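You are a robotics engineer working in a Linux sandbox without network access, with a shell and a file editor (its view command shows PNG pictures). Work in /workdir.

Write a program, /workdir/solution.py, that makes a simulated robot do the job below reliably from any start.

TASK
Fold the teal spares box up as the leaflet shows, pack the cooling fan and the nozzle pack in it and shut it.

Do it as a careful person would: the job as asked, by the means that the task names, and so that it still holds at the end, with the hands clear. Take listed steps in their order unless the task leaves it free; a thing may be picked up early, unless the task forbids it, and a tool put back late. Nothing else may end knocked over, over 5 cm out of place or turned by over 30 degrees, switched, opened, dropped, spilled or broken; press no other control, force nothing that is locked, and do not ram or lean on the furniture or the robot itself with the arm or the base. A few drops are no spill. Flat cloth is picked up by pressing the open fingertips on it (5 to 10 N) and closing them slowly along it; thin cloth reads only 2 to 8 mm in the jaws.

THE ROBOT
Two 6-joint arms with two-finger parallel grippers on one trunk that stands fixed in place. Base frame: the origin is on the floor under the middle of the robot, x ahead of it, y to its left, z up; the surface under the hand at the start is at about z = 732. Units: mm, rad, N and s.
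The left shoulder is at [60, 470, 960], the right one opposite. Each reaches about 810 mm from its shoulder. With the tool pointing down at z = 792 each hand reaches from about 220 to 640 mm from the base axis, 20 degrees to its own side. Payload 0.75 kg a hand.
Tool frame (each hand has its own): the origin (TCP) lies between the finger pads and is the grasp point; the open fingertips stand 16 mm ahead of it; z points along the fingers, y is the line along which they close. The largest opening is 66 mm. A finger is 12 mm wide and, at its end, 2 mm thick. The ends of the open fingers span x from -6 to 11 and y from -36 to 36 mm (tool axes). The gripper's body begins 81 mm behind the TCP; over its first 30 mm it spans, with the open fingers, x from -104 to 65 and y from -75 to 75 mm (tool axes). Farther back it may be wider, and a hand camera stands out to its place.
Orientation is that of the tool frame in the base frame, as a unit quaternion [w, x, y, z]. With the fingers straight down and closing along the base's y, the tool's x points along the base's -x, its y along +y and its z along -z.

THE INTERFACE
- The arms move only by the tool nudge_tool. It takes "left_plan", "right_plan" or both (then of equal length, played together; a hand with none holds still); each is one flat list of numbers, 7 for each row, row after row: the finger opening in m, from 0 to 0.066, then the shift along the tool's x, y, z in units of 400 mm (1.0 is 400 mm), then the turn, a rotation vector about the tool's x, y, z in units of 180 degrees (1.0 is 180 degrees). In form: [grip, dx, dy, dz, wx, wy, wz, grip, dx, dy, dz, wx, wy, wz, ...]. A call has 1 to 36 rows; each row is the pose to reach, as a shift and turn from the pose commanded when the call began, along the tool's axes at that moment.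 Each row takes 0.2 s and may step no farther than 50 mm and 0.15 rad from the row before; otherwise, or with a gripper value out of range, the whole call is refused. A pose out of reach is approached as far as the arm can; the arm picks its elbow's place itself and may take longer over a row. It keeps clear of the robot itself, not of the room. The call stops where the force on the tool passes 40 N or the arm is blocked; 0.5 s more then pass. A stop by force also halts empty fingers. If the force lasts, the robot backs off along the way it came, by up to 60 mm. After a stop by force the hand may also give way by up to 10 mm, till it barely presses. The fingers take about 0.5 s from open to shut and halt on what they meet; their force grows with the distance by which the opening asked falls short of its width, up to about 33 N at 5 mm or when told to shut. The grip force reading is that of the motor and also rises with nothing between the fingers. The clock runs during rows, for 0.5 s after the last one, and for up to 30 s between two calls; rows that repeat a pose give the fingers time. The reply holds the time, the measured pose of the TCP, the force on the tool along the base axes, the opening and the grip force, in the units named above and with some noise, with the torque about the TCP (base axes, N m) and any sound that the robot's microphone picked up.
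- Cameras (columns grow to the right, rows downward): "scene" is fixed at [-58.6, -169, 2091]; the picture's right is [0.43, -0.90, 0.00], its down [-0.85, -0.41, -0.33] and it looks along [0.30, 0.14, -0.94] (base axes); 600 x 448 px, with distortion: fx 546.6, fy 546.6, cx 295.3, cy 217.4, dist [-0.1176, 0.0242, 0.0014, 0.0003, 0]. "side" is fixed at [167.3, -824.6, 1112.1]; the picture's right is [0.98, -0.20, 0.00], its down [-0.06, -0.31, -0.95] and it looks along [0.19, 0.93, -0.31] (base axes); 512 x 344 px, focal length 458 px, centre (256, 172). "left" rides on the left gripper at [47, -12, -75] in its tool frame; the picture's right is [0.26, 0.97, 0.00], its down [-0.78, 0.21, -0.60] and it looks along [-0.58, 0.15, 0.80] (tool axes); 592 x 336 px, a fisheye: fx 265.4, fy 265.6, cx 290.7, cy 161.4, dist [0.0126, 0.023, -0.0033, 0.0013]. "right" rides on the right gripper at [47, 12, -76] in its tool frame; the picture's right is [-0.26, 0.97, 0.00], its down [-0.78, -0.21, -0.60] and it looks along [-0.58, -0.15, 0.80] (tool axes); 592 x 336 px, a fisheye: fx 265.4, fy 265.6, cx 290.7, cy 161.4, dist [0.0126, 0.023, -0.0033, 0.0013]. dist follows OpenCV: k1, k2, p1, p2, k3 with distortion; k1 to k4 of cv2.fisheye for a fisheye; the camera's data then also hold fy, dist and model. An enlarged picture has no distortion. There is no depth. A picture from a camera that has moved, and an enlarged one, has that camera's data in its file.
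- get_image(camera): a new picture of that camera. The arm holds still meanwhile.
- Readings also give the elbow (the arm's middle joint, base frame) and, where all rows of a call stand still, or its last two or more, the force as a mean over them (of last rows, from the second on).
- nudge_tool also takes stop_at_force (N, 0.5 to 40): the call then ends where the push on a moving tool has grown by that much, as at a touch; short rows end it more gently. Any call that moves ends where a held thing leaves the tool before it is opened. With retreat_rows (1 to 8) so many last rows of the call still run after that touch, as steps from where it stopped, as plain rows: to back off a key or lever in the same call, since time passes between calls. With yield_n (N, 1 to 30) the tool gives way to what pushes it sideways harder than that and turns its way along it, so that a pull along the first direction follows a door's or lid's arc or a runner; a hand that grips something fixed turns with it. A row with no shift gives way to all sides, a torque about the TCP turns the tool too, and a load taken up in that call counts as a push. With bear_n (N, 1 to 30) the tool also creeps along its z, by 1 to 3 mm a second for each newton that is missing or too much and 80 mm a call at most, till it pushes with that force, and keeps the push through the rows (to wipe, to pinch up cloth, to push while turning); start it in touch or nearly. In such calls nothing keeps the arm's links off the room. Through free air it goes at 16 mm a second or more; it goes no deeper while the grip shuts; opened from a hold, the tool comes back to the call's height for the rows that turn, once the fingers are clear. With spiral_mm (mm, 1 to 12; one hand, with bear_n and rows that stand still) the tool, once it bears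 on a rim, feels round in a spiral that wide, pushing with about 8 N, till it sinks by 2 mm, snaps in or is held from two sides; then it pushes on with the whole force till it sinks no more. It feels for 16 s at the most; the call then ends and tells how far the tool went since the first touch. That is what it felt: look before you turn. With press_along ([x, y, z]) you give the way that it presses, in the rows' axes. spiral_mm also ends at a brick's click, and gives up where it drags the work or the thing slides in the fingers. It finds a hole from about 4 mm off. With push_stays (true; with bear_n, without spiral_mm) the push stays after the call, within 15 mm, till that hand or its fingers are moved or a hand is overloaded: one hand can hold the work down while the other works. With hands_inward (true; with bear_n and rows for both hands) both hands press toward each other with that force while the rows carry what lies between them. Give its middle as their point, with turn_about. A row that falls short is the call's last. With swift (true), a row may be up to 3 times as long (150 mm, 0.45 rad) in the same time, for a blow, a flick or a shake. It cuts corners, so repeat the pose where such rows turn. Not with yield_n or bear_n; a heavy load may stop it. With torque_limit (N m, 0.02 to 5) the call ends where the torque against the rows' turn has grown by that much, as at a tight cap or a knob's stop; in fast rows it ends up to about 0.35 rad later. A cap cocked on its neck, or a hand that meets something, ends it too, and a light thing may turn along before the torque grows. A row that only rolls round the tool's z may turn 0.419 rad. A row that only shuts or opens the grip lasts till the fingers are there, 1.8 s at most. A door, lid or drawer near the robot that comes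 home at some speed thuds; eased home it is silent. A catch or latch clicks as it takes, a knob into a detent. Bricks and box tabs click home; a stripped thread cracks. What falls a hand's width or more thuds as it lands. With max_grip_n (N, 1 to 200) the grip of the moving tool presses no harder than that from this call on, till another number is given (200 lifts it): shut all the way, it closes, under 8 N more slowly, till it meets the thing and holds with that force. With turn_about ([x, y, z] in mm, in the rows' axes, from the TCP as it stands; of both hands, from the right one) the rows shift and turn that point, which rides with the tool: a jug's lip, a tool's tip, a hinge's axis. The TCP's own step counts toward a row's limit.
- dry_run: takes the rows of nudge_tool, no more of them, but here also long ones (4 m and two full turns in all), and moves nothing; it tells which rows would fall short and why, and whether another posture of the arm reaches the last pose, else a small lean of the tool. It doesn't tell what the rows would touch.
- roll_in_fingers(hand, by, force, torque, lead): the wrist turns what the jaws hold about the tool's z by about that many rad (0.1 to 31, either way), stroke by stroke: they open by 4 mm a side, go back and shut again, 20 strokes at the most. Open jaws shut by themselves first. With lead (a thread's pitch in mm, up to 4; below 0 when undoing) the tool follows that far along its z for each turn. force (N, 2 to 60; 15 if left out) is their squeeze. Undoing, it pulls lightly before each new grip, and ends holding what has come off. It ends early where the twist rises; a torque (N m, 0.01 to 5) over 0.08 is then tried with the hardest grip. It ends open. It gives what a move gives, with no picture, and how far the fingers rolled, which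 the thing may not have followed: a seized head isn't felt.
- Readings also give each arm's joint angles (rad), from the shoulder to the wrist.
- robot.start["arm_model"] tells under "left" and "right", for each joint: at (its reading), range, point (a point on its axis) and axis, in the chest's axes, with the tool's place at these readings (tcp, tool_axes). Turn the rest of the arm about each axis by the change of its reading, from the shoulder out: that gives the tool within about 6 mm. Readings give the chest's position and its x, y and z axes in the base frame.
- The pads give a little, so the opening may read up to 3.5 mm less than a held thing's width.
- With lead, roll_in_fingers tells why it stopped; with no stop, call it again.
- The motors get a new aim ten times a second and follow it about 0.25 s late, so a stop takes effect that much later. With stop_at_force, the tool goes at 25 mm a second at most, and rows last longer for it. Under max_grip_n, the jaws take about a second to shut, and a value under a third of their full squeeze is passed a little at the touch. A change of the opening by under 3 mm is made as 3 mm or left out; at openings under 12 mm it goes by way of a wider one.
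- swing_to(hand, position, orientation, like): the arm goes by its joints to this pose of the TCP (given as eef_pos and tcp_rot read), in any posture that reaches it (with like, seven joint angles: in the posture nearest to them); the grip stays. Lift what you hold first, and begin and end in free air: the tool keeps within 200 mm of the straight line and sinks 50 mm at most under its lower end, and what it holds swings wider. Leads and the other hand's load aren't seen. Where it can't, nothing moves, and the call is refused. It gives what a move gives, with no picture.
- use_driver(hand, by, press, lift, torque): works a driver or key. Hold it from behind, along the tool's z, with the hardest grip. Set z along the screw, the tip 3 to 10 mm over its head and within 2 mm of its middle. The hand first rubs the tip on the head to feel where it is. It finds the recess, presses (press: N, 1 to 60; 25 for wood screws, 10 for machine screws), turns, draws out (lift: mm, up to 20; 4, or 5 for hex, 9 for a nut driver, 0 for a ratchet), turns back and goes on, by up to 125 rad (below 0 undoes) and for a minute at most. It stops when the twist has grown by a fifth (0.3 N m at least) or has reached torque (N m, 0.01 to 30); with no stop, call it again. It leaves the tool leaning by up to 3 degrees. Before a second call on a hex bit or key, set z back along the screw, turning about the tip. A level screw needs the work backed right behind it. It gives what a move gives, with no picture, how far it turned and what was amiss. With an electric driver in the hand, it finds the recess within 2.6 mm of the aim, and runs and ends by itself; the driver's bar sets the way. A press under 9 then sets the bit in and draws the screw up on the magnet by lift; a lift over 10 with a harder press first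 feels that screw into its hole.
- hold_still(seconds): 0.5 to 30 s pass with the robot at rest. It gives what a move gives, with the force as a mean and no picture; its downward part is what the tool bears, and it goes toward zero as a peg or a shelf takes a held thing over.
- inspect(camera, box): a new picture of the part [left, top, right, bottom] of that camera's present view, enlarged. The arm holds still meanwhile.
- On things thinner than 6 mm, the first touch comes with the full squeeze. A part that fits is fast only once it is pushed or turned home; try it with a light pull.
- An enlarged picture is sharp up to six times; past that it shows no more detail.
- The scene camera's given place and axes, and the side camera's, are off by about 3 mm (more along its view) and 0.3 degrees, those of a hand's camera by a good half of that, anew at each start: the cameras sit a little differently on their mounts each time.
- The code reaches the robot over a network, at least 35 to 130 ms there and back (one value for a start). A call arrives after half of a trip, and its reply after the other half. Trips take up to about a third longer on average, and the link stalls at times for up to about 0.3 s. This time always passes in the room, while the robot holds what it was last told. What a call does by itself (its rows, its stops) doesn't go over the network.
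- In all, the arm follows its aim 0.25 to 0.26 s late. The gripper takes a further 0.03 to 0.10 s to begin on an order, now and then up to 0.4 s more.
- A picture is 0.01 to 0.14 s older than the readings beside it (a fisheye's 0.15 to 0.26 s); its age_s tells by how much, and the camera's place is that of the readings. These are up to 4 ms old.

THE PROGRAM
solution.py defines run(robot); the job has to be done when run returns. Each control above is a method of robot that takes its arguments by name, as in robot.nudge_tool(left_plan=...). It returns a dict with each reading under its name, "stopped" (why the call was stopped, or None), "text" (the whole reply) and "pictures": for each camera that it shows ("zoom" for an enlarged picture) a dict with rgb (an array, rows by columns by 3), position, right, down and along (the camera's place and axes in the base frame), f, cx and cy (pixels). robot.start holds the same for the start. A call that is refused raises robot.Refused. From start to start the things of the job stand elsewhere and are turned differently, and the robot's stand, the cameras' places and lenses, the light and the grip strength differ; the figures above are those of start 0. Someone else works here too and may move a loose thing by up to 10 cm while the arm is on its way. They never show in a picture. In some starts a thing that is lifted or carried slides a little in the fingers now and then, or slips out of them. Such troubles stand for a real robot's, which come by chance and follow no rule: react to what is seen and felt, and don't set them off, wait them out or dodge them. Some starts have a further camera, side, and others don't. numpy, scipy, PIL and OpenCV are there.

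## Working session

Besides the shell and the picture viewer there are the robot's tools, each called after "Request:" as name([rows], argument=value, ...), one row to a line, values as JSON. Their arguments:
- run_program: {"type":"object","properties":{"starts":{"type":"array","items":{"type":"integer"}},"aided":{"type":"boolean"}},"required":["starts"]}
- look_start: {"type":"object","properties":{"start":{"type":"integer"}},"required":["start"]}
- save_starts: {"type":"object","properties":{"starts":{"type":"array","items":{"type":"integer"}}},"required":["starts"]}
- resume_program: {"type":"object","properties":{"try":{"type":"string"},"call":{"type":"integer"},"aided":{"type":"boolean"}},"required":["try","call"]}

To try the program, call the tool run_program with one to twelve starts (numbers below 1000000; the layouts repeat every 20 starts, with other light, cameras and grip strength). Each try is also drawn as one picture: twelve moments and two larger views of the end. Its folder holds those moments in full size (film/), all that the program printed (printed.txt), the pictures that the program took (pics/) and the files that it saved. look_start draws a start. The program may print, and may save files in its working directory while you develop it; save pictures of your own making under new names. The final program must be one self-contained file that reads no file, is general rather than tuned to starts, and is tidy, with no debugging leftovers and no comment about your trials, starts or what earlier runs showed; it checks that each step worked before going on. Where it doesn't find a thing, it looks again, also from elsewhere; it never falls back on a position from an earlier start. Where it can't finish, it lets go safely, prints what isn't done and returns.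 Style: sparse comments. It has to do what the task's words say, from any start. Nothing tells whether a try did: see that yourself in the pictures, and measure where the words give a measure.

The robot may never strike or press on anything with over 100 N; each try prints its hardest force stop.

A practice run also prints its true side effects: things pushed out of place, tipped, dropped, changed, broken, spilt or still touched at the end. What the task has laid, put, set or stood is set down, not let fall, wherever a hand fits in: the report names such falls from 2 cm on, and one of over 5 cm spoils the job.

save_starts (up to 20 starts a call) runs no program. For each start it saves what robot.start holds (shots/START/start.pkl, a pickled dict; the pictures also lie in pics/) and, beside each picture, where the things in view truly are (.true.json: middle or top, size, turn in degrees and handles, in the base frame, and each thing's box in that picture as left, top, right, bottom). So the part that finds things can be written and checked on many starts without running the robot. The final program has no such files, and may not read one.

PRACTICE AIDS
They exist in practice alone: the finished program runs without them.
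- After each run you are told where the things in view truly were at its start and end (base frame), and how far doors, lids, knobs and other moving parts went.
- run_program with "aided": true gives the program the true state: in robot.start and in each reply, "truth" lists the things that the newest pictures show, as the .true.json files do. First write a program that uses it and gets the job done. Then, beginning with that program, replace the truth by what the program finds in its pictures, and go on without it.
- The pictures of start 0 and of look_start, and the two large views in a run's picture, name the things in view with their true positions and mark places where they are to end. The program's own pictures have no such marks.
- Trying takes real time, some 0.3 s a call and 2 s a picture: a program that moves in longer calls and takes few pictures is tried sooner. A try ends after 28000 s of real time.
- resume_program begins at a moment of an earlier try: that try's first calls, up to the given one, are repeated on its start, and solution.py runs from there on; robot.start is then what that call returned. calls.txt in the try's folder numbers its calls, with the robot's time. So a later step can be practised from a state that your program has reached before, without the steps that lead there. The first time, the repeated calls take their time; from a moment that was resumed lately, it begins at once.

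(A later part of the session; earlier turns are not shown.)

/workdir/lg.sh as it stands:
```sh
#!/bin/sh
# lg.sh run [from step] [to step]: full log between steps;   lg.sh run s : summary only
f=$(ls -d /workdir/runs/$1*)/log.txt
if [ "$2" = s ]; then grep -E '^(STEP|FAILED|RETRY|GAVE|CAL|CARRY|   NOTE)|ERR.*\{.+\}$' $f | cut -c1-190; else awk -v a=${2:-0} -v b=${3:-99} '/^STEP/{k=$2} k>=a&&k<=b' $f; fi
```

```bash
cd /workdir; cat fin/p3.py
```

```text
def table_top(view, box):
    """A map's cells, and the even surface round the blank among them."""
    places, rgb = view.from_above((170, -620), (820, 680), 2.5)
    shade = cv2.GaussianBlur(np.log(np.nan_to_num(rgb, nan=1e3) + 10), (0, 0), 1.2)
    even = (np.hypot(*np.gradient(shade, axis=(0, 1))).max(-1) < 0.022) & (tealness(rgb) < 0.15)
    labels = cv2.connectedComponents(even.astype(np.uint8), connectivity=4)[1]
    close = norm(places - box.frame.at((0, 60, 0))[:2]) < 290
    warm = rgb[..., 1] > np.maximum(0.8 * rgb[..., 0], rgb[..., 2])
    counts = np.bincount(labels[even & close & warm], minlength=2)
    return places, np.isin(labels, np.flatnonzero(counts > max(0.15 * counts.max(), 1)))


# The job

# Where the box lies best (x, y, heading) for folding its sides, its front and its lid.
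FOR_SIDES, FOR_FRONT, FOR_LID = STOPS = np.array([(408, 22, 160), (412, 22, 169), (410, -5, 184)])
MIDDLE = np.array([400, 0, TABLE])
SURVEY = [((-30, -60, 130), 50, 75, 0), ((-20, -90, 100), 50, 80, 70), ((20, 40, 110), 55, 55, 40),
          ((10, -30, 80), 85, 55, -20), ((-40, -60, 100), 55, 80, -70), ((40, -60, 100), 25, 55, -40)]
CAMERA_SPREAD = np.array([3.5, 3.5, 5, 0.35, 0.35, 0.35])


def true_hand(arm, reading, offsets, mount):
    q, p, R = reading
    (p0, R0), (p1, R1) = arm.tool(q), arm.tool(q + offsets)
    return Frame(p + p1 - p0, R1 @ R0.T @ R).sub(mount[:3], rot(mount[3:]))


class Shot:
    """A picture from a hand's camera with that arm's readings."""

    def __init__(self, rig, arm):
        self.picture = rig.call('get_image', camera=arm.name)['pictures'][arm.name]
        self.arm, self.reading, self.width = arm, (arm.read_q, arm.read_p, arm.read_R), arm.width

    def hand(self):
        return true_hand(self.arm, self.reading, self.arm.offsets, self.arm.mount)

    def view(self):
        hand, (_, p, R) = self.hand(), self.reading
        return View(self.picture, hand.sub(axes=R.T).sub(-p), [hand.at(f) for f in fingers(self.width)])


class Bench:
    """The arms, the cameras and what is known of the box and the things."""

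    def __init__(self, robot):
        self.rig = Rig(robot)
        self.go, self.move, self.wait = self.rig.go, self.rig.move, self.rig.wait
        self.scene = robot.start['pictures']['scene']
        self.correction = Frame((0, 0, 0), EYE)
        self.box, self.loose, self.parked = None, set(), {}
        self.front_arm, self.lid_arm = self.rig.arms

    def clear(self, *arms):
        """Let go, back out and swing the hands over the robot's own plate, out of the camera's way."""
        for arm in arms or self.rig.arms:
            if self.parked.get(arm) is arm.order:
                continue
            if arm.tip[2] < TABLE + 190:
                loose = arm.goal.but(grip=min(arm.width + 16, 66) if arm.goal.grip < arm.width - 1 else None)
                out = loose.but(-45 * loose.R[:, 2])
                up = out.but(Z * max(TABLE + 190 - out.p[2], 0))
                self.go(arm, *map(arm.in_reach, (loose, loose, out, up)), speed=130, max_grip_n=200)
            self.rig.swing(arm, Pose((70, -220 * arm.sign, 950), aim(88 * arm.sign, 85), arm.goal.grip))
            self.parked[arm] = arm.order

    def overview(self, points=None, margin=20):
        """A picture from the scene camera, enlarged on the points if any are given."""
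        if points is None:
            picture = self.rig.call('get_image', camera='scene')['pictures']['scene']
        else:
            spread = (points[:, None] + block(*[(-margin, margin)] * 2, (0,))).reshape(-1, 3)
            pixels = View(self.scene, self.correction).project(spread)
            whole, low, high = np.array(self.scene['rgb'].shape[1::-1]), pixels.min(0), pixels.max(0)
            size = np.clip(((high - low) / whole).max(), 1 / 6, 1) * whole
            corner = np.clip((low + high - size) / 2, 0, whole - size)
            picture = self.rig.call('inspect', camera='scene', box=[int(x) for x in (*corner, *corner + size)])
            picture = picture['pictures']['zoom']
        return View(picture, self.correction, [solid for arm in self.rig.arms for solid in arm.solids()])

    def refine(self, view, box, unknown):
        spread = np.r_[20, 20, 8, [4 * (name in self.loose) for name in NAMES[1:]], np.zeros(6)]
        if unknown:
            box = fit(view, box, np.r_[box.state, np.zeros(6)], spread, (18, 9, 4))[0]
            for name in unknown:
                box = scan(view, box, name)
        box, _, support = fit(view, box, np.r_[box.state, np.zeros(6)], spread, (6, 3) if unknown else (18, 9, 4))
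        return support, box

    def look(self, *unknown):
        """Measure the box anew, the creases named at any angle; returns how far it has shifted."""
        before = self.box
        self.loose.update(unknown)
        view = self.overview(np.vstack(before.outlines()))
        support, box = self.refine(view, before, unknown)
        if support < 0.6:
            box = search(self.overview(), before, 150, range(-45, 46, 3))
            other = self.refine(self.overview(np.vstack(box.outlines())), box, unknown)
            support, box = other if other[0] > support else self.refine(view, before, unknown)
        if support < 0.3:
            raise Failed('the box cannot be made out')
        self.box = box
        return norm(box.edge_points() - box.moved(before.place).edge_points()).max()

    def find_blank(self):
        """Find the flat blank, first with the arms parked and then with each turned aside."""
        for aside in (None, *self.rig.arms):
            self.clear()
            if aside:
                self.rig.swing(aside, Pose((330, -420 * aside.sign, 960), aim(0, 85), 66))
            flat = Box(np.r_[450, 50, np.zeros(len(NAMES))], 1)
            box = search(self.overview(), flat, 280, range(0, 360, 3))
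            x, y, heading = box.place
            if abs(wrap(heading)) < 90:
                box = Box(np.r_[x, -y, wrap(-heading) + 180, box.state[3:]], -1)
            view = self.overview(np.vstack(box.outlines()))
            spread = np.r_[50, 50, 20, np.zeros(len(NAMES) - 1), CAMERA_SPREAD]
            self.box, slip, support = fit(view, box, np.r_[box.state, np.zeros(6)], spread, (14, 7, 3, 3))
            if support > 0.5:
                self.correction = view.correction(slip)
                self.front_arm, self.lid_arm = self.rig.arms[::self.box.mirror]
                return
        raise GaveUp('the flat box was not found')

    def survey(self, arm):
        """Pictures of the blank from several poses of one hand, each with the blank's place at the time."""
        for _ in range(3):
            shots = []
            for offset, heading, pitch, roll in SURVEY:
                self.go(arm, Pose(MIDDLE + offset * np.array([1, arm.sign, 1]),
                                  aim(heading * arm.sign, pitch, roll * arm.sign), 66), speed=180, turn=40, hold=3)
                shots.append((Shot(self.rig, arm), self.box))
            self.clear()
            if self.look() < 2:
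                return shots
        raise GaveUp('the box does not lie still')

    def calibrate(self):
        """Find the joints' offsets and the cameras' errors that make all pictures of the blank agree."""
        shots = [shot for arm in self.rig.arms for shot in self.survey(arm)]
        spread = np.r_[np.tile(np.repeat([3, 3, 2, 0.25], 3), 2), 5, 5, 0.3]
        values, seen = np.zeros(len(spread)), {}

        def drift(x):
            return Frame((x[24], x[25], 0), EYE).about(MIDDLE, Rz(x[26]))

        def errors(x):
            parts, world = [x / spread], drift(x)
            for shot, hand in seen.items():
                own = x[:24].reshape(2, 2, 6)[self.rig.arms.index(shot.arm)]
                model = true_hand(shot.arm, shot.reading, *own)
                parts += [(model.origin - world.at(hand.origin)) / 0.8,
                          rotvec(model.axes @ (world.axes @ hand.axes).T) / 0.27]
            return np.concatenate(parts)

        for shot, box in shots * 2:
            view = shot.view()
            reaches = (10, 5, 3) if shot in seen else (40, 30, 20, 12, 6, 3)
            slack = np.r_[np.zeros(len(box.state)), 20, 20, 20, 5, 5, 5]
            _, slip, support = fit(view, box, np.r_[box.state, np.zeros(6)], slack, reaches)
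            if support > 0.55:
                hand = shot.hand()
                seen[shot] = view.correction(slip).sub(hand.origin, hand.axes)
                values = least_squares(errors, values, x_scale=spread, loss='soft_l1', f_scale=2, max_nfev=8).x
                for arm, own in zip(self.rig.arms, values[:24].reshape(2, 2, 6)):
                    arm.offsets, arm.mount = own
        if min(sum(shot.arm is arm for shot in seen) for arm in self.rig.arms) < 3:
            raise GaveUp('the hands could not be measured against the blank')
        for arm in self.rig.arms:
            arm.settle(66)
        self.correction = drift(values).sub(self.correction.origin, self.correction.axes)
        self.look()

    def press(self, arm, frame, headings, pitches, force, grip=60, above=70):
        """Hold the box down with two fingertips at the frame's origin."""
        def path(heading, pitch):
            touch = frame.pose((0, 0, 0.5), aim(heading, pitch), grip, point=HEEL)
            return [touch.but(Z * above), touch.but(Z * 12), touch, touch, touch.but(force=-Z * force)]
        hover, *down = path(*arm.choose(path, headings, pitches))
        self.go(arm, hover, speed=180, turn=45)
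        if self.look() > 8:
            raise Failed('the box was moved')
        self.go(arm, *down, speed=60)
        self.look()

    def drag(self, goal):
        """Slide the box over the table under the fingertips of both hands."""
        walled = self.box['front wall'] > 45
        spots = {self.front_arm: ((-10, (100, 110, 90), (72, 80)) if walled
                                  else (-80, (125, 110, 140, 95), (60, 50, 42, 70, 80))),
                 self.lid_arm: (160 + 30 * walled, (-100, -85, -115, -70), (60, 50, 42, 70, 80))}
        frames = [self.box.moved(place).frame for place in np.linspace(self.box.place, goal, 5)]
        paths = {}
        for arm, (v, headings, pitches) in spots.items():
            def path(heading, pitch):
                return [frame.pose((0, v, 3.5), aim(heading, pitch), 20, point=HEEL) for frame in frames]
            paths[arm] = path(*arm.choose(path, headings, pitches))
        self.move({arm: [path[0].but(Z * 80)] for arm, path in paths.items()}, speed=180, turn=45)
        if self.look() > 8:
            return
        self.move({arm: [path[0].but(Z * 12), path[0], path[0], path[0].but(force=-Z * 7)]
                   for arm, path in paths.items()}, speed=60)
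        self.move({arm: [pose.but(force=3 * unit(path[-1].p - path[0].p) - Z * 7) for pose in path]
                   for arm, path in paths.items()}, speed=60, turn=20, hold=2)
        self.move({arm: [arm.goal.but(force=-Z * 5), arm.goal.but()] for arm in paths})

    def bring(self, goal, slack=9):
        """See that the box lies within slack (mm at its walls) of the goal."""
        for _ in range(6):
            way = goal - self.box.place
            if norm(way * (1, 1, 2.5)) < slack:
                return
            self.drag(self.box.place + way * min(1, 55 / max(abs(way[2]), 1)))
            self.clear()
            self.look()
        if norm((goal - self.box.place) * (1, 1, 2.5)) > 2 * slack:
            raise Failed('the box could not be slid into place')
```

```bash
cd /workdir; cat fin/p4.py
```

```text
def lid_frame(frame, slope):
    """The frame of the lid, at its crease, with the back wall raised by slope."""
    return frame.sub((0, 71.6, HALF_CARD), Rx(slope)).sub((0, 53, 0))


def on_flap(lid, fold, grip=0, out=16, pull=0):
    """A grip on the flap from beyond its free edge."""
    return lid.sub((0, 133, 0), Rx(fold)).pose((0, out, 0), Rx(90), grip, (0, pull, 0))


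class Folder(Bench):
    def expect(self, angles):
        self.box = self.box.bent(angles)

    def fold_side(self, su, attempt):
        """Lift the side's edge by friction, get a finger under it and bend it far past upright."""
        holder, worker = (self.lid_arm, self.front_arm)[::su]
        self.bring(FOR_SIDES - 6 * attempt * X)
        half_turn = Rz(90 + 90 * su)
        self.press(holder, self.box.frame.sub(axes=half_turn).sub((20, -20, 3)), (100, 90, 110, 120), (52, 47, 58), 15)

        def finger(p, ramp, force=(0, 0, 0)):
            return self.box.frame.sub(axes=half_turn).sub((-86.5, 10, HALF_CARD)).pose(
                p, Ry(ramp) @ aim(-90, pitch), 66, force, (8.5, -33, 16))

        def lift(angle):
            inward, up = Ry(angle)[:, 0], Ry(angle)[:, 2]
            return finger(-53 * inward, angle / 2 - 8, (9 + attempt) * inward + up * np.interp(angle, (0, 5, 20), (-2, 0.5, 2)))

        def arc(angle, push=3):
            inward, up = Ry(angle)[:, 0], Ry(angle)[:, 2]
            depth = (Ry(70)[:, 0] if angle < 70 else inward) * min(9, 3 + angle / 4)
            return finger(-53 * inward - HALF_CARD * up + depth + Y * np.interp(angle, (40, 120), (0, 25)), -15,
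                          push * min(angle / 60, 1) * up + np.interp(angle, (20, 50), (5, 0)) * inward)

        def outline(choice):
            nonlocal pitch
            pitch = choice
            return [finger((-60, 0, 50), -8), finger((-60, 0, 0), -15), arc(60), arc(141), arc(70).but(Z * 50)]

        pitch, = worker.choose(outline, (62, 55, 70, 48, 78))
        self.go(worker, finger((-60, 0, 50), -8), speed=180, turn=45)
        for _ in range(1 + min(attempt, 1)):
            self.go(worker, finger((-60, 0, 0), -8), finger((-60, 0, 0), -8, -3 * Z), speed=60)
            self.go(worker, lift(0), speed=20)
            self.go(worker, *map(lift, np.linspace(0, 32, 7)), speed=50, hold=0)
            self.go(worker, finger((-62, 0, 28), -8), speed=80)
            self.look()
        self.go(worker, finger((-60, 0, 20), -15), finger((-60, 0, 0), -15), finger((-60, 0, 0), -15, -2 * Z), speed=60)
        self.go(worker, arc(6), speed=25)
        self.go(worker, *map(arc, np.linspace(6, 141, 14)), speed=45)
        self.wait(8)
        self.go(worker, *(arc(angle, 0) for angle in np.linspace(141, 68, 6)), speed=70)

    def fold_ear(self, su, sv, attempt):
        """Sweep an ear inward with one finger, then pinch it against its side so that it stays in."""
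        holder, worker = (self.front_arm, self.lid_arm)[::sv]
        self.bring(FOR_FRONT, 12)
        self.press(holder, self.box.frame.sub(axes=Rz(90 + 90 * sv)).sub((0, 106, 3)), (-90, -80, -100),
                   (60, 52, 68, 76), 14, above=80)
        corner = self.box.frame.sub(axes=np.diag([-su, -sv, 1])).sub((-86.5, -68.3, 0))

        def path(pitch, steep, lean):
            def outer(u, v, z=9, grip=66):
                return corner.pose((u, v, z), Ry(-7) @ aim(90, pitch), grip, point=(7, grip / 2, 16))

            def inner(u, v, heading, grip, z=11):
                return corner.pose((u, v, z), Ry(lean) @ aim(heading, steep), grip, point=(2.5, -grip / 2, 16))
            gap = 18 - min(attempt, 2)
            return [outer(-22, -42, 75), outer(-22, -42, 25), outer(-8, -43), outer(4, -44), outer(20, -40),
                    outer(33, -28, 9, 52), outer(41, -10, 10, 46), outer(42, 2, 11, 46), outer(38, -30, 11, 46),
                    outer(34, -56, 12, 46), inner(24, -54, 88, 56), inner(27, -36, 88, 56), inner(37, -18, 88, 58),
                    inner(41, 0, 85, 58), inner(41, 8, 84, 50), inner(39, 20, 84, 42), inner(31, 31, 85, 34),
                    inner(gap - HALF_CARD, 38, 86, gap), inner(30, 31, 85, 34), inner(40, 16, 85, 46),
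                    inner(42, -10, 85, 58), inner(42, -12, 85, 62, 80)]

        poses = path(*worker.choose(path, (62, 56, 68, 50, 75, 82), (66, 60, 72, 54, 80), (0, 4, 8)))
        self.go(worker, poses[0], speed=180, turn=45)
        self.go(worker, *poses[1:11], speed=70)
        self.go(worker, *poses[11:15], speed=60)
        self.go(worker, *poses[15:18], speed=40)
        self.wait(7)
        self.go(worker, *poses[18:], speed=60)

    def grab_far_side(self, frame, grip=0, z=24, push=0):
        return frame.sub((-86.5, 18, HALF_CARD), Ry(2)).pose((0, 0, z), aim(-90, 62), grip, (0, 0, -push))

    def hold_far_side(self):
        self.go(self.lid_arm, self.grab_far_side(self.box.frame, 40, 90), speed=180, turn=45)
        if self.look() > 8:
            raise Failed('the box was moved')
        self.go(self.lid_arm, self.grab_far_side(self.box.frame, 40), speed=80)
        self.go(self.lid_arm, self.grab_far_side(self.box.frame), hold=4)
        if not 0.8 < self.lid_arm.width < 7:
            raise Failed('the far side is not in the grip')
        self.expect({'far side': 91})

    def raise_front(self, attempt):
        """Tip the box back, slip the fingers under the front wall, and raise and curl it."""
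        holder, worker = self.lid_arm, self.front_arm
        self.bring(FOR_FRONT, 12)
        self.hold_far_side()
        box = self.box.frame
        crease = box.sub((-10, -71.6, HALF_CARD), Rz(90))

        def tips(x, z, force=(0, 0, 0), pitch=42):
            return crease.pose((x, 0, z), aim(0, pitch), 24, force)

        def arc(angle):
            c, s = cs(angle)
            radius = np.interp(angle, (30, 75), (90, 100))
            return tips(-radius * c, radius * s, min(angle / 20, 1.5) * np.array([s, 0, c]))

        self.go(worker, tips(-135, 70), speed=180, turn=45)
        self.move({holder: [self.grab_far_side(box.about((0, 71.6, 4), Rx(-11 - 2 * attempt)))],
                   worker: [tips(-135, 15)]}, speed=50, turn=15)
        self.go(worker, tips(-97, 15), speed=60)
        self.go(holder, self.grab_far_side(box), self.grab_far_side(box, push=8), speed=40, turn=15)
        self.go(worker, *map(arc, np.linspace(10, 86, 10)), speed=60)
        self.go(worker, *(tips(x, z, (1, 0, -2), pitch) for x, z, pitch in
                          ((8, 96, 42), (18, 87, 42), (26, 73, 44), (27, 58, 48), (24, 45, 52))), speed=35)
        self.wait(6)
        self.go(worker, tips(20, 70, pitch=46), tips(-5, 95), tips(-50, 110), speed=60)
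        self.expect({'front wall': 49, 'wall top': 47})

    def press_tabs_home(self, arm):
        """Press on the inner half of the wall's top, which is found by feel, till both tabs click."""
        v = -67
        for _ in range(5):
            self.look()
            touch = self.box.frame.pose((-58, v, 57), aim(-90, 50), 0, point=HEEL)
            aside = touch.but(self.box.frame.axes @ (0, 45, 40))
            self.go(arm, aside, touch.but(Z * 20), touch.but(Z * 10), turn=40, hold=2)
            arm.trim()
            self.go(arm, touch, touch.but(force=-Z * 7), speed=25, hold=2)
            on_top = arm.miss[2] > -6
            if on_top:
                self.go(arm, touch.but(force=-Z * 16), touch.but(force=-Z * 26), hold=10)
                on_top = arm.miss[2] > -12
            self.go(arm, touch.but(Z * 5), aside)
            if self.rig.clicks >= 2:
                return
            v += 1.7 if on_top else -2.5

    def lock_front(self, attempt):
        """Draw the inner wall over, pinch it to the front wall, and press it down till its tabs click."""
        holder, worker = self.lid_arm, self.front_arm
        self.bring(FOR_FRONT, 16)
        self.hold_far_side()
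        self.go(holder, self.grab_far_side(self.box.frame, push=8))
        self.look()
        face = self.box.frame.sub((8, -71.6 - HALF_CARD, HALF_CARD), Rz(90))

        def astride(x, z, ramp, grip):
            return face.pose((x, 0, z), Ry(ramp) @ aim(90, 62 - ramp / 3), grip, point=(5, grip / 2, 16))

        narrow = [(-99, 91, -25, 44), (-89, 57, -25, 44), (-34, 57, -25, 44), (-18, 55, -22, 44), (-11, 47, -20, 44)]
        wide = [(-68, 91, -35, 66), (-56, 36, -35, 66), (0, 36, -35, 66)]
        approach = [astride(*pose) for pose in (wide if self.box['inner wall'] > 25 else narrow)]
        clamp = face.pose((0, -20, 22), aim(90, 54), 17, point=(5, 5, 16))
        self.go(worker, *approach[:2], speed=150, turn=45)
        self.go(worker, *approach[2:], speed=50)
        self.go(worker, astride(0, 38, -16, 42), astride(0, 24, -10, 42), speed=40)
        self.go(worker, astride(0, 14, -4, 35), astride(0, 6, 0, 30), astride(0, 5, 0, 24), speed=18, hold=3)
        self.go(worker, astride(0, 8, 0, 12).but(grip=24), speed=15, hold=2)
        self.go(worker, worker.goal.but(grip=3), hold=5)
        self.go(worker, worker.goal.but(grip=17), hold=3)
        self.go(worker, clamp, speed=30)
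        self.go(worker, clamp.but(grip=0), hold=5, max_grip_n=10)
        self.expect({'front wall': 90, 'wall top': 72, 'inner wall': 108, 'near side': 88, 'far side': 88,
                     'near front ear': 90, 'far front ear': 90})
        self.go(holder, holder.goal.but(), holder.goal.but(grip=30), holder.goal.but(Z * 70, 30))
        if 6 < worker.width < 13:
            self.press_tabs_home(holder)
        self.clear(holder)
        self.go(worker, clamp.but(grip=24), hold=3, max_grip_n=200)
        self.go(worker, astride(0, 24, -10, 42), *(astride(*pose) for pose in wide[::-1]), speed=70)
        if self.rig.clicks < 2:
            self.expect({'wall top': 46, 'inner wall': 60})
            raise Failed('the tabs did not click')
        self.expect({'wall top': 90, 'inner wall': 90, 'near side': 90, 'far side': 90})
        self.look()
        top = self.box.frame.pose((0, -65, 57), aim(90, 90), 50)
        self.go(worker, top.but(Z * 30), turn=45)
        self.go(worker, top, top.but(force=-Z * 26), speed=40, hold=12)
        self.go(worker, top, top.but(Z * 30))

    def raise_back(self, attempt):
        """Tip the box by its front wall, take the flap, and pull the lid and the back wall upright."""
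        holder, worker = self.front_arm, self.lid_arm
        if self.box['back wall'] < 10:
            self.bring(FOR_LID)
        box, rest = self.box.frame, self.box['back wall']

        def clasp(tilt, grip=0, z=14, push=0):
            frame = box.about((0, -73, 1), Rx(tilt)).sub((8, -68.3, 0), Rz(90))
            return frame.pose((0, 0, z), aim(90, 62), grip, (0, 0, -push))

        def lid(tilt, slope):
            return lid_frame(box.about((0, -73, 1), Rx(tilt)), slope)

        def arc(slope, pull=0):
            return on_flap(lid(0, slope), np.interp(slope, (45, 97), (0, -10)), pull=pull)

        tilt = max(22 - 0.7 * rest, 0)
        self.move({holder: [clasp(0, 40, 90)], worker: [on_flap(lid(tilt, rest - 2), 8, 66, 90).but(Z * 60)]},
                  speed=180, turn=45)
        if self.look() > 8:
            raise Failed('the box was moved')
        self.move({holder: [clasp(0, 40)], worker: [on_flap(lid(tilt, rest - 2), 8, 66, 90)]}, speed=80)
        self.go(holder, clasp(0), hold=4)
        if not 5 < holder.width < 14:
            raise Failed('the front wall is not in the grip')
        self.go(holder, clasp(tilt), turn=15)
        self.go(worker, on_flap(lid(tilt, rest - 2), 8, 66), speed=80)
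        self.go(worker, worker.goal.but(grip=0), hold=4)
        if worker.width < 0.8:
            self.go(worker, on_flap(lid(tilt, rest - 2), 8, 66, 90))
            self.go(holder, clasp(0), turn=15)
            raise Failed('the flap is not in the grip')
        shares, slope = np.linspace(0, 1, 5), max(38, rest)
        self.move({holder: [clasp(tilt * (1 - t)) for t in shares] + [clasp(0, push=10)],
                   worker: [on_flap(lid(tilt * (1 - t), rest + (slope - rest) * t), 8 - 8 * t, pull=1) for t in shares]},
                  speed=60, turn=15)
        self.go(worker, *(arc(angle, 2) for angle in np.linspace(slope, 97, 9)), speed=90)
        self.wait(7)
        self.go(worker, *map(arc, np.linspace(97, 44, 6)), speed=110)
        self.go(worker, worker.goal.but(grip=50), on_flap(lid(0, 44), 0, 56, 90))
        self.expect({'back wall': 42})
        self.loose.add('lid')

    def hold_floor(self):
        self.press(self.front_arm, self.box.frame.sub((0, -10, 3)), (90, 100, 80, 110), (68, 64, 76), 20, above=90)

    def slope(self):
        """The back wall's angle at which a straight lid would have its end where the real one has."""
        return self.box['back wall'] + 0.7 * self.box['lid']

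    def take_card(self, arm):
        self.go(arm, arm.goal.but(grip=0), hold=4)
        if not 0.8 < arm.width < 7:
            raise Failed('the card is not in the grip')

    def fold_wing(self, su, attempt):
        """Turn a wing up in the grip, then push it over and pinch it to the lid so that it stays upright."""
        worker = self.lid_arm
        self.hold_floor()
        c, s = cs(9)
        R = np.array([[su * c, 0, -s], [-su * s, 0, -c], [0, su, 0]])
        gap, start = 21 - 2 * attempt, self.box[f'{ENDS[su]} wing']

        def crease(lift=0):
            return lid_frame(self.box.frame, self.slope() + lift).sub(axes=np.diag([su, 1, 1])).sub((82, 0, 0))

        def grip(fold, opening=0, along=90, lift=0):
            return crease(lift).pose(Ry(-fold) @ (27, along, 0), Ry(-fold) @ R, opening)

        def upper(u, height, opening, roll, along=90):
            return crease().pose((u, along, height), Ry(roll) @ R, opening, point=(2.5, su * opening / 2, 16))

        self.go(worker, on_flap(lid_frame(self.box.frame, self.slope()), 0, 56, 90), speed=180, turn=45)
        if start < 35:
            self.go(worker, grip(start, 56, 150), speed=120)
            self.go(worker, grip(start, 56), speed=80)
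            self.take_card(worker)
            self.go(worker, *(grip(fold, lift=min(fold / 15, 3)) for fold in np.linspace(start, 102, 5)), turn=35)
            self.wait(3)
            self.go(worker, grip(78, lift=2), grip(55), grip(55, 30), grip(55, 30, 142), turn=35)
        self.go(worker, upper(54, 30, 44, 8, 142), upper(54, 30, 44, 8), turn=45)
        self.go(worker, upper(15, 33, 46, 8), upper(-6, 33, 42, 6), upper(-22, 33, 37, 3), upper(-32, 32, 34, 0), speed=40)
        self.go(worker, upper(-38, gap - HALF_CARD, gap, 0), speed=20, hold=3)
        self.wait(7)
        self.go(worker, upper(-36, 52, 58, 0), upper(-36, 52, 58, 0, 150), speed=60)

    def fold_flap(self, attempt):
        worker = self.lid_arm
        self.hold_floor()
        start = self.box['flap']

        def grip(fold, opening=0, out=24):
            return on_flap(lid_frame(self.box.frame, self.slope() - 8 * min((fold - start) / 60, 1)), fold, opening, out)

        self.go(worker, grip(start, 56, 90), speed=180, turn=45)
        self.go(worker, grip(start, 56), speed=100)
        self.take_card(worker)
        self.go(worker, *map(grip, np.linspace(start, 98, 5)), turn=35)
        self.wait(7)
        self.go(worker, grip(80), grip(60), grip(60, 30), grip(60, 30, 80), turn=35)

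    def shut(self, attempt):
        """One hand swings the lid over from behind; the other holds the box and then tucks the flap in."""
        holder, worker = self.front_arm, self.lid_arm
        self.press(holder, self.box.frame.sub((0, -68, 56)), (90,), (45,), 16, grip=50, above=60)

        def upper(x, z, pitch, grip=56, push=0):
            crease = self.box.frame.sub((0, 71.6, HALF_CARD), Rz(-90))
            return crease.pose((x, 0, z), aim(0, pitch, 90), grip, (push, 0, 0), (2.5, grip / 2 + HALF_CARD, 16))

        def behind(slope, along, gap):
            c, s = cs(slope)
            return upper(-along * c - gap * s, along * s - gap * c, 42)

        def over(slope, pitch, grip=56, push=0):
            c, s = cs(slope)
            return upper(52 * c - HALF_CARD * s, 53 + 52 * s + HALF_CARD * c, pitch, grip, push)

        def tuck(slope, fold, gap=0, push=0):
            pitch = np.interp(fold - slope, (20, 80), (50, 38))
            flap = self.box.frame.sub((0, 71.6, 54.5), Rx(180 - slope)).sub((0, 133, 0), Rx(fold))
            gap += HALF_CARD + 5.5 * abs(cs(fold - slope + pitch)[0])
            return Pose(flap.at((0, 23, -gap)), self.box.frame.axes @ aim(90, pitch), 50, flap.axes[:, 2] * push)

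        def shift(v, z):
            return self.box.frame.axes @ (0, v, z)

        self.go(worker, upper(-240, 170, 60), upper(-225, 70, 42), speed=150, turn=45)
        self.go(worker, *(behind(slope, 174, 2 + 12 * max(np.tan(np.radians(64 - slope)), 0))
                          for slope in np.linspace(min(24, self.slope() - 8), 66, 6)), speed=80)
        self.go(worker, behind(76, 145, 2), behind(84, 120, 2), behind(91, 103, 1), speed=70)
        self.go(worker, over(78, 45), over(70, 45, 58), over(52, 47, 58), over(37, 50, 58), speed=35)
        self.go(holder, holder.goal.but(), holder.goal.but(shift(-45, 30)), tuck(37, 56).but(shift(-55, 15)))
        self.expect({'back wall': 90, 'lid': 48})
        self.look()
        self.go(holder, tuck(37, 56, 14))
        stages = ((36, 60, 0), (32, 76, 3), (27, 93, 5), (22, 105, 6), (16, 106, 6))
        self.move({holder: [tuck(slope, fold, 0, push) for slope, fold, push in stages],
                   worker: [over(slope, np.interp(slope, (16, 37), (68, 50)), 56, push) for slope, _, push in stages]},
                  speed=22, hold=2)
        self.go(worker, over(13, 70), speed=30)
        self.go(holder, holder.goal.but(shift(-30, 25)), speed=40)
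        self.go(worker, over(3, 80).but(force=-Z * 3), speed=30)
        self.expect({'back wall': 88, 'lid': 90, 'flap': 88, 'near back ear': 90, 'far back ear': 90})
        self.press(holder, self.box.frame.sub((0, -62, 56)), (90,), (45,), 14, grip=50, above=30)
        self.wait(7)


class Job(Folder):
    def __init__(self, robot):
        super().__init__(robot)
        self.things = [Thing('cooling fan', (40, 40, 20), blackness, 0.3),
                       Thing('nozzle pack', (56, 38, 18), yellowness, 0.1)]
        self.table = None

    def on_table(self, places):
        return np.all(places @ self.table[:, :2].T + self.table[:, 2] < 20, -1)

    def locate(self, thing):
        """Find a thing from the scene camera or else from the hands, held over the table."""
        self.clear()
        bounds = (190, -620), (820, 680), 3, self.on_table
        if thing.find(self.overview(), *bounds):
            return
        for arm, x, y in product(self.rig.arms, (280, 480), (330,)):
            self.rig.swing(arm, Pose((x, -y * arm.sign, 1000), aim(0, 90), 66))
            self.go(arm, arm.goal.but(grip=66), hold=3)
            found = thing.find(Shot(self.rig, arm).view(), *bounds)
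            self.clear()
            if found:
                return
        raise Failed(f'the {thing.name} was not found')

    def carry(self, thing, target, headings, pitches, height):
        """Take a thing where it lies and set it down at the target, passing over things up to height."""
        arm = self.arm_for(thing)

        def grasp(place, heading, pitch, grip, up=0):
            return Pose(place + Z * (10 + up), aim(heading, pitch), grip, point=(2.5, 0, 10))

        def path(quarters, pitch, heading):
            taken = thing.heading + 90 * quarters
            return [grasp(thing.place, taken, pitch, 66, 95), grasp(thing.place, taken, pitch, 66),
                    grasp(thing.place, taken, pitch, 0, height), grasp(target, heading, pitch, 0, height),
                    grasp(target, heading, pitch, 0)]

        def merit(choice):
            awkward = abs(wrap(thing.heading + 90 * choice[0] - 30 * arm.sign)) / 60
            return arm.ease(path(*choice)) - awkward - thing.size[1 - choice[0] % 2] / 4 + choice[1] / 20

        choice = max(product(range(4), pitches, headings), key=merit)
        self.go(arm, path(*choice)[0], speed=180, turn=45, hold=3)
        before = thing.heading
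        if not thing.find(Shot(self.rig, arm).view(), thing.place - 75, thing.place + 75, 1.5):
            raise Failed(f'the {thing.name} was moved')
        period = 90 if thing.size[0] == thing.size[1] else 180
        thing.heading = before + (thing.heading - before + period / 2) % period - period / 2
        hover, take, lifted, above, put = path(*choice)
        width = thing.size[1 - choice[0] % 2]

        def check_grip():
            if abs(arm.width - width) > 6:
                raise Failed(f'the {thing.name} is not in the grip')

        self.go(arm, take.but(Z * 40), take, speed=80, hold=2)
        self.go(arm, take.but(grip=0), hold=4)
        check_grip()
        self.go(arm, lifted, speed=120)
        check_grip()
        self.go(arm, above, put.but(Z * 25), speed=140, turn=45)
        check_grip()
        self.go(arm, put, put.but(force=-Z * 3), speed=35, hold=2)
        check_grip()
        self.go(arm, put.but(grip=min(width + 10, 66)), hold=3)
        self.go(arm, arm.goal.but(Z * 80))
        thing.place = target

    def arm_for(self, thing):
        return min(self.rig.arms, key=lambda arm: norm(thing.place - arm.shoulder))

    def clearance(self, places):
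        """The distance from all that the blank is going to sweep."""
        stops = np.linspace([self.box.place, *STOPS[:-1]], STOPS, 6).reshape(-1, 3)
        swept = np.vstack([self.box.moved(place).edge_points()[::2, :2] for place in stops])
        return cKDTree(swept).query(places[..., :2])[0]

    def set_aside(self, thing):
        """Move a thing to the nearest free spot on the table that the blank will not cover."""
        self.clear()
        places, free = table_top(self.overview(), self.box)
        free |= norm(places - thing.place[:2]) < 45
        room = cv2.distanceTransform(free.astype(np.uint8), cv2.DIST_L2, 5) * 2.5
        outreach = norm(places - self.arm_for(thing).shoulder[:2])
        merit = (np.minimum.reduce([room - 42, self.clearance(places) - 62, 585 - outreach, places[..., 0] - 290]).clip(None, 8)
                 - norm(places - thing.place[:2]) / 50)
        spot = places[np.unravel_index(merit.argmax(), merit.shape)]
        self.carry(thing, np.array([*spot, TABLE]), (0,), (85, 75, 65, 55), 25)

    def make_room(self, thing, attempt):
        self.locate(thing)
        if self.clearance(thing.place) < 48:
            self.set_aside(thing)
            self.locate(thing)
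            if self.clearance(thing.place) < 40:
                raise Failed(f'the {thing.name} is still in the way')

    def pack(self, thing, attempt):
        self.locate(thing)
        spot = (38, 15, 3) if self.arm_for(thing) is self.lid_arm else (-22, -25, 3)
        self.carry(thing, self.box.frame.at(spot), (0,), (85, 76, 68), 175 if spot[0] > 0 else 75)
        self.clear()
        found = thing.find(self.overview(thing.place[None], 100), thing.place - 90, thing.place + 90, 1.5)
        if not found or np.any(np.abs(self.box.frame.local(thing.place)[:2]) > (62, 46)):
            raise Failed(f'the {thing.name} is not seen in the box')

    def steps(self):
        """Each step's name, what does it, and the range that each crease must then be in."""
        steps = [(f'make room for the blank beside the {thing.name}', partial(self.make_room, thing), {})
                 for thing in self.things]
        steps += [(f'fold up the {ENDS[su]} side', partial(self.fold_side, su), {f'{ENDS[su]} side': (72, 100)})
                  for su in (-1, 1)]
        steps += [(f'fold in the {ENDS[su]} {end} ear', partial(self.fold_ear, su, sv),
                   {f'{ENDS[su]} {end} ear': (82, 112)}) for sv, end in ((-1, 'front'), (1, 'back')) for su in (-1, 1)]
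        steps += [('raise the front wall', self.raise_front, {'front wall': (30, 95)}),
                  ('lock the inner wall', self.lock_front, {'front wall': (83, 97)}),
                  ('raise the back wall', self.raise_back, {'back wall': (28, 70)})]
        steps += [(f'fold the {ENDS[su]} wing', partial(self.fold_wing, su), {f'{ENDS[su]} wing': (86, 112)})
                  for su in (1, -1)]
        steps += [('fold the flap', self.fold_flap, {'back wall': (15, 70), 'flap': (42, 85)})]
        steps += [(f'pack the {thing.name}', partial(self.pack, thing), {}) for thing in self.things]
        return steps + [('shut the lid', self.shut, {'back wall': (83, 97), 'lid': (83, 100)})]

    def carry_out(self, name, action, ranges):
        for attempt in range(4):
            try:
                action(attempt)
                trouble = None
            except Failed as failure:
                trouble = failure
            try:
                self.clear()
                self.look(*ranges)
            except Failed as failure:
                trouble = failure
            trouble = trouble or next((f'the {crease} is at {self.box[crease]:.0f} degrees'
                                       for crease, (low, high) in ranges.items()
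                                       if not low <= self.box[crease] <= high), None)
            if not trouble:
                return
            print(f'Could not {name}: {trouble}.')
        raise GaveUp(f'could not {name}')

    def prepare(self):
        self.find_blank()
        self.calibrate()
        places, top = table_top(self.overview(), self.box)
        self.table = ConvexHull(np.r_[places[top], self.box.edge_points()[:, :2]]).equations

    def do(self):
        left = self.steps()
        try:
            self.prepare()
            while left:
                self.carry_out(*left[0])
                left.pop(0)
            print('The box is folded, packed and shut.')
        except (Failed, GaveUp) as trouble:
            print(f'Stopped: {trouble}. Not done: {", ".join(name for name, _, _ in left)}.')
            for arm in self.rig.arms:
                with suppress(Failed):
                    self.clear(arm)


def run(robot):
    Job(robot).do()
```

```bash
cd /workdir; cat fin/live.py; cat fin/ed.py; cat fin/build.sh; ./lg.sh 051 9 9 | cut -c1-220 | head -120
```

```text
import sys,pickle,time,os; sys.path[:0]=['/workdir/fin','/workdir/src']
import numpy as np, prog as P
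from prog import Z,TABLE,norm
from boxm import truth_state
from chk import where
from PIL import Image
LOG=open('log.txt','w')
def log(*a): print(*a,file=LOG,flush=True)
def true_box(truth,mirror,last):
    pose,ang=truth_state(truth)
    sw={'r':'near','l':'far'} if mirror>0 else {'l':'near','r':'far'}
    N={'front':'front wall','top':'wall top','inner':'inner wall','back':'back wall','lid':'lid','flap':'flap'}; S={'side':'side','bear':'back ear','fear':'front ear','wing':'wing'}
    A={N.get(k) or f'{sw[k[0]]} {S[k[1:]]}':v for k,v in ang.items()}
    b=(last if last is not None else P.Box(np.zeros(17),mirror)).bent(A)
    if pose is not None: b=b.moved([pose[0],mirror*pose[1],pose[2]%360 if mirror>0 else P.wrap(-pose[2])+180])
    return b
SH={n:''.join(w[0] for w in n.split()) if ' ' in n else n for n in P.NAMES}
class LiveRig(P.Rig):
    n=0; truth=None; job=None; told=None; tb=None
    def call(s,control,**kw):
        rep=super().call(control,**kw); s.n+=1; s.rep=rep; s.truth=rep.get('truth',s.truth)
        note=[l for l in rep['text'].split('\n') if l.startswith(('stopped','heard')) or 'out of reach' in l]
        if note: log('   NOTE',s.n,where(),note)
        j=s.job
        if s.truth and j.box is not None: s.tb=true_box(s.truth,j.box.mirror,s.tb)
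        if control=='nudge_tool': s.force={a:np.array(rep[a.name+'_force']) for a in s.arms}
        return rep
    def move(s,paths,**kw):
        try: super().move(paths,**kw)
        finally:
            j=s.job
            if j.box is not None and hasattr(s,'force'):
                L=j.box.frame.axes.T; i=lambda v:str(np.round(v).astype(int).tolist()).replace(' ',''); o=''
                if s.tb is not None:
                    old=s.told if s.told is not None else s.tb; ch={SH[n]:round(s.tb[n]) for n in P.NAMES[1:] if abs(s.tb[n]-old[n])>1.5}
                    tilt={t['name']:t for t in s.truth}.get('teal spares box',{}).get('tilt')
                    s.told=old.bent({n:s.tb[n] for n in P.NAMES[1:] if SH[n] in ch}); o=f'{s.tb.place} {tilt or ""} '+' '.join(f'{k}={v}' for k,v in ch.items())
                e=lambda a:P.Frame(*a.tool(a.q)).at(a.goal.point)-a.goal.p
                log('  ',s.n,where().split('/')[-1],o,*[f"{'F' if a is j.front_arm else 'B'}{'*' if a in paths else ''} e{i(L@e(a))} f{i(L@s.force[a])} w{a.width:.0f}" for a in (j.front_arm,j.lid_arm) if j.parked.get(a) is not a.order])
class LiveJob(P.Job):
    keep=True
    def __init__(s,robot):
        robot.start.setdefault('pictures',{}).setdefault('scene',None)
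        P.Rig,old=LiveRig,P.Rig; super().__init__(robot); P.Rig=old; s.rig.job=s; s.rig.truth=robot.start.get('truth'); s.t0=time.time()
        shot=P.Shot; job=s
        class Shot(shot):
            def __init__(x,rig,arm):
                super().__init__(rig,arm); job.dump('h',dict(picture=x.picture,arm=arm.name,reading=x.reading,width=x.width,offsets=arm.offsets,mount=arm.mount))
        P.Shot=Shot
    def dump(s,kind,d):
        if s.keep: pickle.dump(dict(d,truth=s.rig.truth,tb=s.rig.tb,box=s.box,where=where(),loose=set(s.loose),unknown=getattr(s,'unknown',())),open(f'{kind}{s.rig.n:03d}.pkl','wb'))
    def overview(s,*a):
        v=super().overview(*a); s.dump('s',dict(picture=v.picture,correction=s.correction,solids=[x for a in s.rig.arms for x in a.solids()])); return v
    def refine(s,*a):
        r=super().refine(*a); s.support=r[0]; return r
    def look(s,*unknown):
        s.unknown=unknown; t=time.process_time(); r=super().look(*unknown); tb=s.rig.tb; s.unknown=()
        log('LOOK',s.rig.n,where(),s.box.place,f'sup {s.support:.2f} moved {r:.1f} cpu {time.process_time()-t:.1f}',{SH[n]:round(s.box[n]) for n in unknown},
            *(('ERR',s.box.place-tb.place,{SH[n]:round(s.box[n]-tb[n]) for n in P.NAMES[1:] if abs(s.box[n]-tb[n])>2.5}) if tb is not None else ()))
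        return r
    def calibrate(s):
        super().calibrate()
        for a in s.rig.arms: log('CAL',a.name,a.offsets,a.mount)
    def carry(s,thing,*a):
        T={t['name']:t for t in s.rig.truth or []}.get(thing.name); log('CARRY',thing.name,thing.place,thing.heading,T and (T['centre'],T['yaw']),'to',a[0]); super().carry(thing,*a)
    def state(s):
        return dict(n=s.rig.n,arms=[a.__dict__ for a in s.rig.arms],clicks=s.rig.clicks,tb=s.rig.tb,things=[(t.place,t.heading) for t in s.things],
                    job={k:getattr(s,k) for k in ('scene','correction','box','loose','table')},parked=[s.parked.get(a) is a.order for a in s.rig.arms])
    def load(s,path):
        d=pickle.load(open('/workdir/runs/'+path+'.st','rb')); s.rig.n=d['n']; s.rig.clicks=d['clicks']; s.rig.tb=d['tb']; s.__dict__.update(d['job'])
        for a,x,p in zip(s.rig.arms,d['arms'],d['parked']):
            a.__dict__.update(x)
            if p: s.parked[a]=a.order
        for t,(p,h) in zip(s.things,d['things']): t.place,t.heading=p,h
        s.front_arm,s.lid_arm=s.rig.arms[::s.box.mirror]
    def play(s,first=0,last=99,resume=None,strict=False):
        steps=s.steps(); k=first
        try:
            if resume: s.load(f'{resume}/st{first}')
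            else: s.prepare()
            for k in range(first,min(last+1,len(steps))):
                pickle.dump(s.state(),open(f'st{k}.st','wb')); log('STEP',k,steps[k][0],'call',s.rig.n,'real',round(time.time()-s.t0))
                name,action,ranges=steps[k]
                def act(attempt):
                    if attempt: log('RETRY',k,attempt)
                    if attempt>=(strict or 9): raise P.GaveUp('strict')
                    try: action(attempt)
                    except P.Failed as f: log('FAILED',f); raise
                s.carry_out(name,act,ranges)
            pickle.dump(s.state(),open(f'st{k+1}.st','wb')); log('STEP',k+1,'end call',s.rig.n); print('done up to',k,'real',round(time.time()-s.t0))
        except (P.Failed,P.GaveUp) as e: print('GAVE UP at',k,e); log('GAVE UP',e)
def sub(path,*pairs):
    s=open('/workdir/fin/'+path).read()
    for a,b in zip(pairs[::2],pairs[1::2]):
        assert s.count(a)==1,(s.count(a),a)
        s=s.replace(a,b)
    open('/workdir/fin/'+path,'w').write(s)
#!/bin/sh
cd /workdir/fin && cat p1.py p2.py p3.py p4.py > prog.py && python3 -c "import prog"
STEP 9 lock the inner wall call 222 real 0
   223 hold_far_side:971 [413.6  18.3 168.1]   B* e[2,1,-1] f[5,6,0] w40
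LOOK 224 lock_front:1031/hold_far_side:972 [413.4  18.7 167.4] sup 0.89 moved 0.2 cpu 0.4 {} ERR [-0.2  0.4 -0.7] {}
   225 hold_far_side:974 [413.6  18.3 168.1]   B* e[2,0,0] f[2,3,1] w40
   226 hold_far_side:975 [412.4  18.8 168. ]  fs=92 B* e[0,0,-1] f[2,4,1] w2
   227 lock_front:1032 [412.4  18.8 168. ]   B* e[0,0,-1] f[-5,-9,9] w2
LOOK 228 carry_out:1346/lock_front:1033 [412.2  18.9 167.3] sup 0.87 moved 1.5 cpu 0.4 {} ERR [-0.2  0.1 -0.7] {}
   229 lock_front:1043 [412.2  18.1 167.9]   F* e[3,0,-3] f[4,-1,2] w43 B e[1,0,-2] f[-4,-7,9] w2
   230 lock_front:1044 [412.1  17.9 167.9]  fw=90 wt=66 iw=8 nfe=98 F* e[0,-1,1] f[5,-4,5] w43 B e[1,0,-1] f[-4,-5,10] w2
   231 lock_front:1045 [412.   17.2 167.9]  wt=71 iw=54 ns=87 nfe=93 F* e[-3,2,5] f[3,-4,6] w41 B e[1,1,-1] f[-3,-5,10] w2
   232 lock_front:1046 [412.1  16.8 168.1]  fw=89 wt=74 iw=88 nfe=90 ffe=90 F* e[-2,3,6] f[-3,3,-2] w25 B e[0,2,-2] f[-2,-5,10] w2
   233 lock_front:1047 [411.8  16.9 168. ]  iw=92 F* e[1,4,1] f[-4,6,-4] w25 B e[0,2,-1] f[-2,-6,10] w2
   234 lock_front:1048 [412.2  17.3 167.5]  wt=71 iw=109 F* e[1,1,2] f[-2,3,-1] w8 B e[0,2,-1] f[-2,-5,10] w2
   235 lock_front:1049 [412.1  17.2 167.5]   F* e[0,-1,0] f[4,-2,2] w17 B e[0,3,-2] f[-2,-5,10] w2
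   236 lock_front:1050 [411.4  17.3 167.8]  wt=69 iw=103 F* e[0,3,1] f[-5,5,-4] w18 B e[2,2,-2] f[0,-3,9] w2
   237 lock_front:1051 [411.2  17.4 167.5]  iw=108 F* e[1,3,1] f[-1,3,7] w10 B e[2,2,-2] f[-1,-4,9] w2
   238 lock_front:1054 [411.2  17.4 167.5]   F e[1,4,1] f[-1,3,8] w10 B* e[0,1,-1] f[1,1,-2] w30
LOOK 239 lock_front:1056/press_tabs_home:1012 [411.2  17.8 166.9] sup 0.92 moved 3.6 cpu 0.3 {} ERR [-0.1  0.4 -0.7] {}
   240 press_tabs_home:1015 [411.3  17.6 167.5]   F e[1,3,1] f[-1,3,7] w10 B* e[0,2,1] f[4,8,2] w0
   241 press_tabs_home:1017 [411.2  17.6 167.5]   F e[1,3,1] f[-3,3,6] w10 B* e[4,-1,0] f[-3,-4,7] w0
   242 press_tabs_home:1020 [410.7  17.4 167.3]  fw=90 fs=89 F e[1,4,1] f[-3,5,5] w9 B* e[5,3,-1] f[-5,-15,22] w0
   243 press_tabs_home:1022 [410.9  17.6 167.6]   F e[2,2,0] f[2,1,6] w9 B* e[0,-1,-1] f[-4,-7,-2] w0
LOOK 244 lock_front:1056/press_tabs_home:1012 [410.8  17.9 166.8] sup 0.89 moved 0.9 cpu 0.2 {} ERR [-0.1  0.3 -0.9] {}
   245 press_tabs_home:1015 [411.1  17.8 167.6]   F e[2,2,0] f[1,1,8] w9 B* e[-1,-1,0] f[5,8,1] w0
   246 press_tabs_home:1017 [411.   17.9 167.5]  wt=72 F e[1,2,1] f[-1,1,4] w9 B* e[3,0,-2] f[-4,-7,11] w0
   NOTE 247 lock_front:1056/press_tabs_home:1020 ['heard: click, click']
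   247 press_tabs_home:1020 [410.9  18.1 167.2]  wt=81 iw=99 ns=89 F e[1,3,0] f[1,0,6] w9 B* e[11,31,-54] f[-1,-1,1] w0
   248 press_tabs_home:1022 [413.8  19.6 169. ]   F e[0,0,0] f[1,0,7] w9 B* e[1,-1,-2] f[-5,-6,-2] w0
   249 clear:726 [413.8  19.6 169. ]   F e[0,1,0] f[0,1,8] w9 B* e[0,0,-1] f[1,1,-2] w0
   251 lock_front:1058 [413.8  19.6 168.9]   F* e[2,-1,-3] f[0,-1,2] w24
   252 lock_front:1059 [413.8  19.6 169. ]   F* e[1,1,-1] f[2,2,-4] w66
LOOK 253 carry_out:1346/lock_front:1064 [413.7  20.1 168.2] sup 0.94 moved 11.0 cpu 0.3 {} ERR [-0.1  0.5 -0.7] {'wt': 10, 'iw': -9}
   254 lock_front:1066 [413.8  19.6 169. ]   F* e[-1,-1,-1] f[7,-4,0] w50
   255 lock_front:1067 [413.6  19.9 168.9]  wt=86 iw=93 F* e[1,-2,-1] f[-8,4,22] w50
   256 lock_front:1068 [413.5  20.1 168.9]   F* e[-1,0,-1] f[0,0,-4] w50
   257 clear:726 [413.5  20.1 169. ]   F* e[-1,0,-1] f[1,0,-2] w50
LOOK 259 carry_out:1352 [413.4  20.5 168.3] sup 0.94 moved 0.5 cpu 0.7 {'fw': 90} ERR [-0.1  0.3 -0.7] {'wt': 4, 'iw': -3}
```

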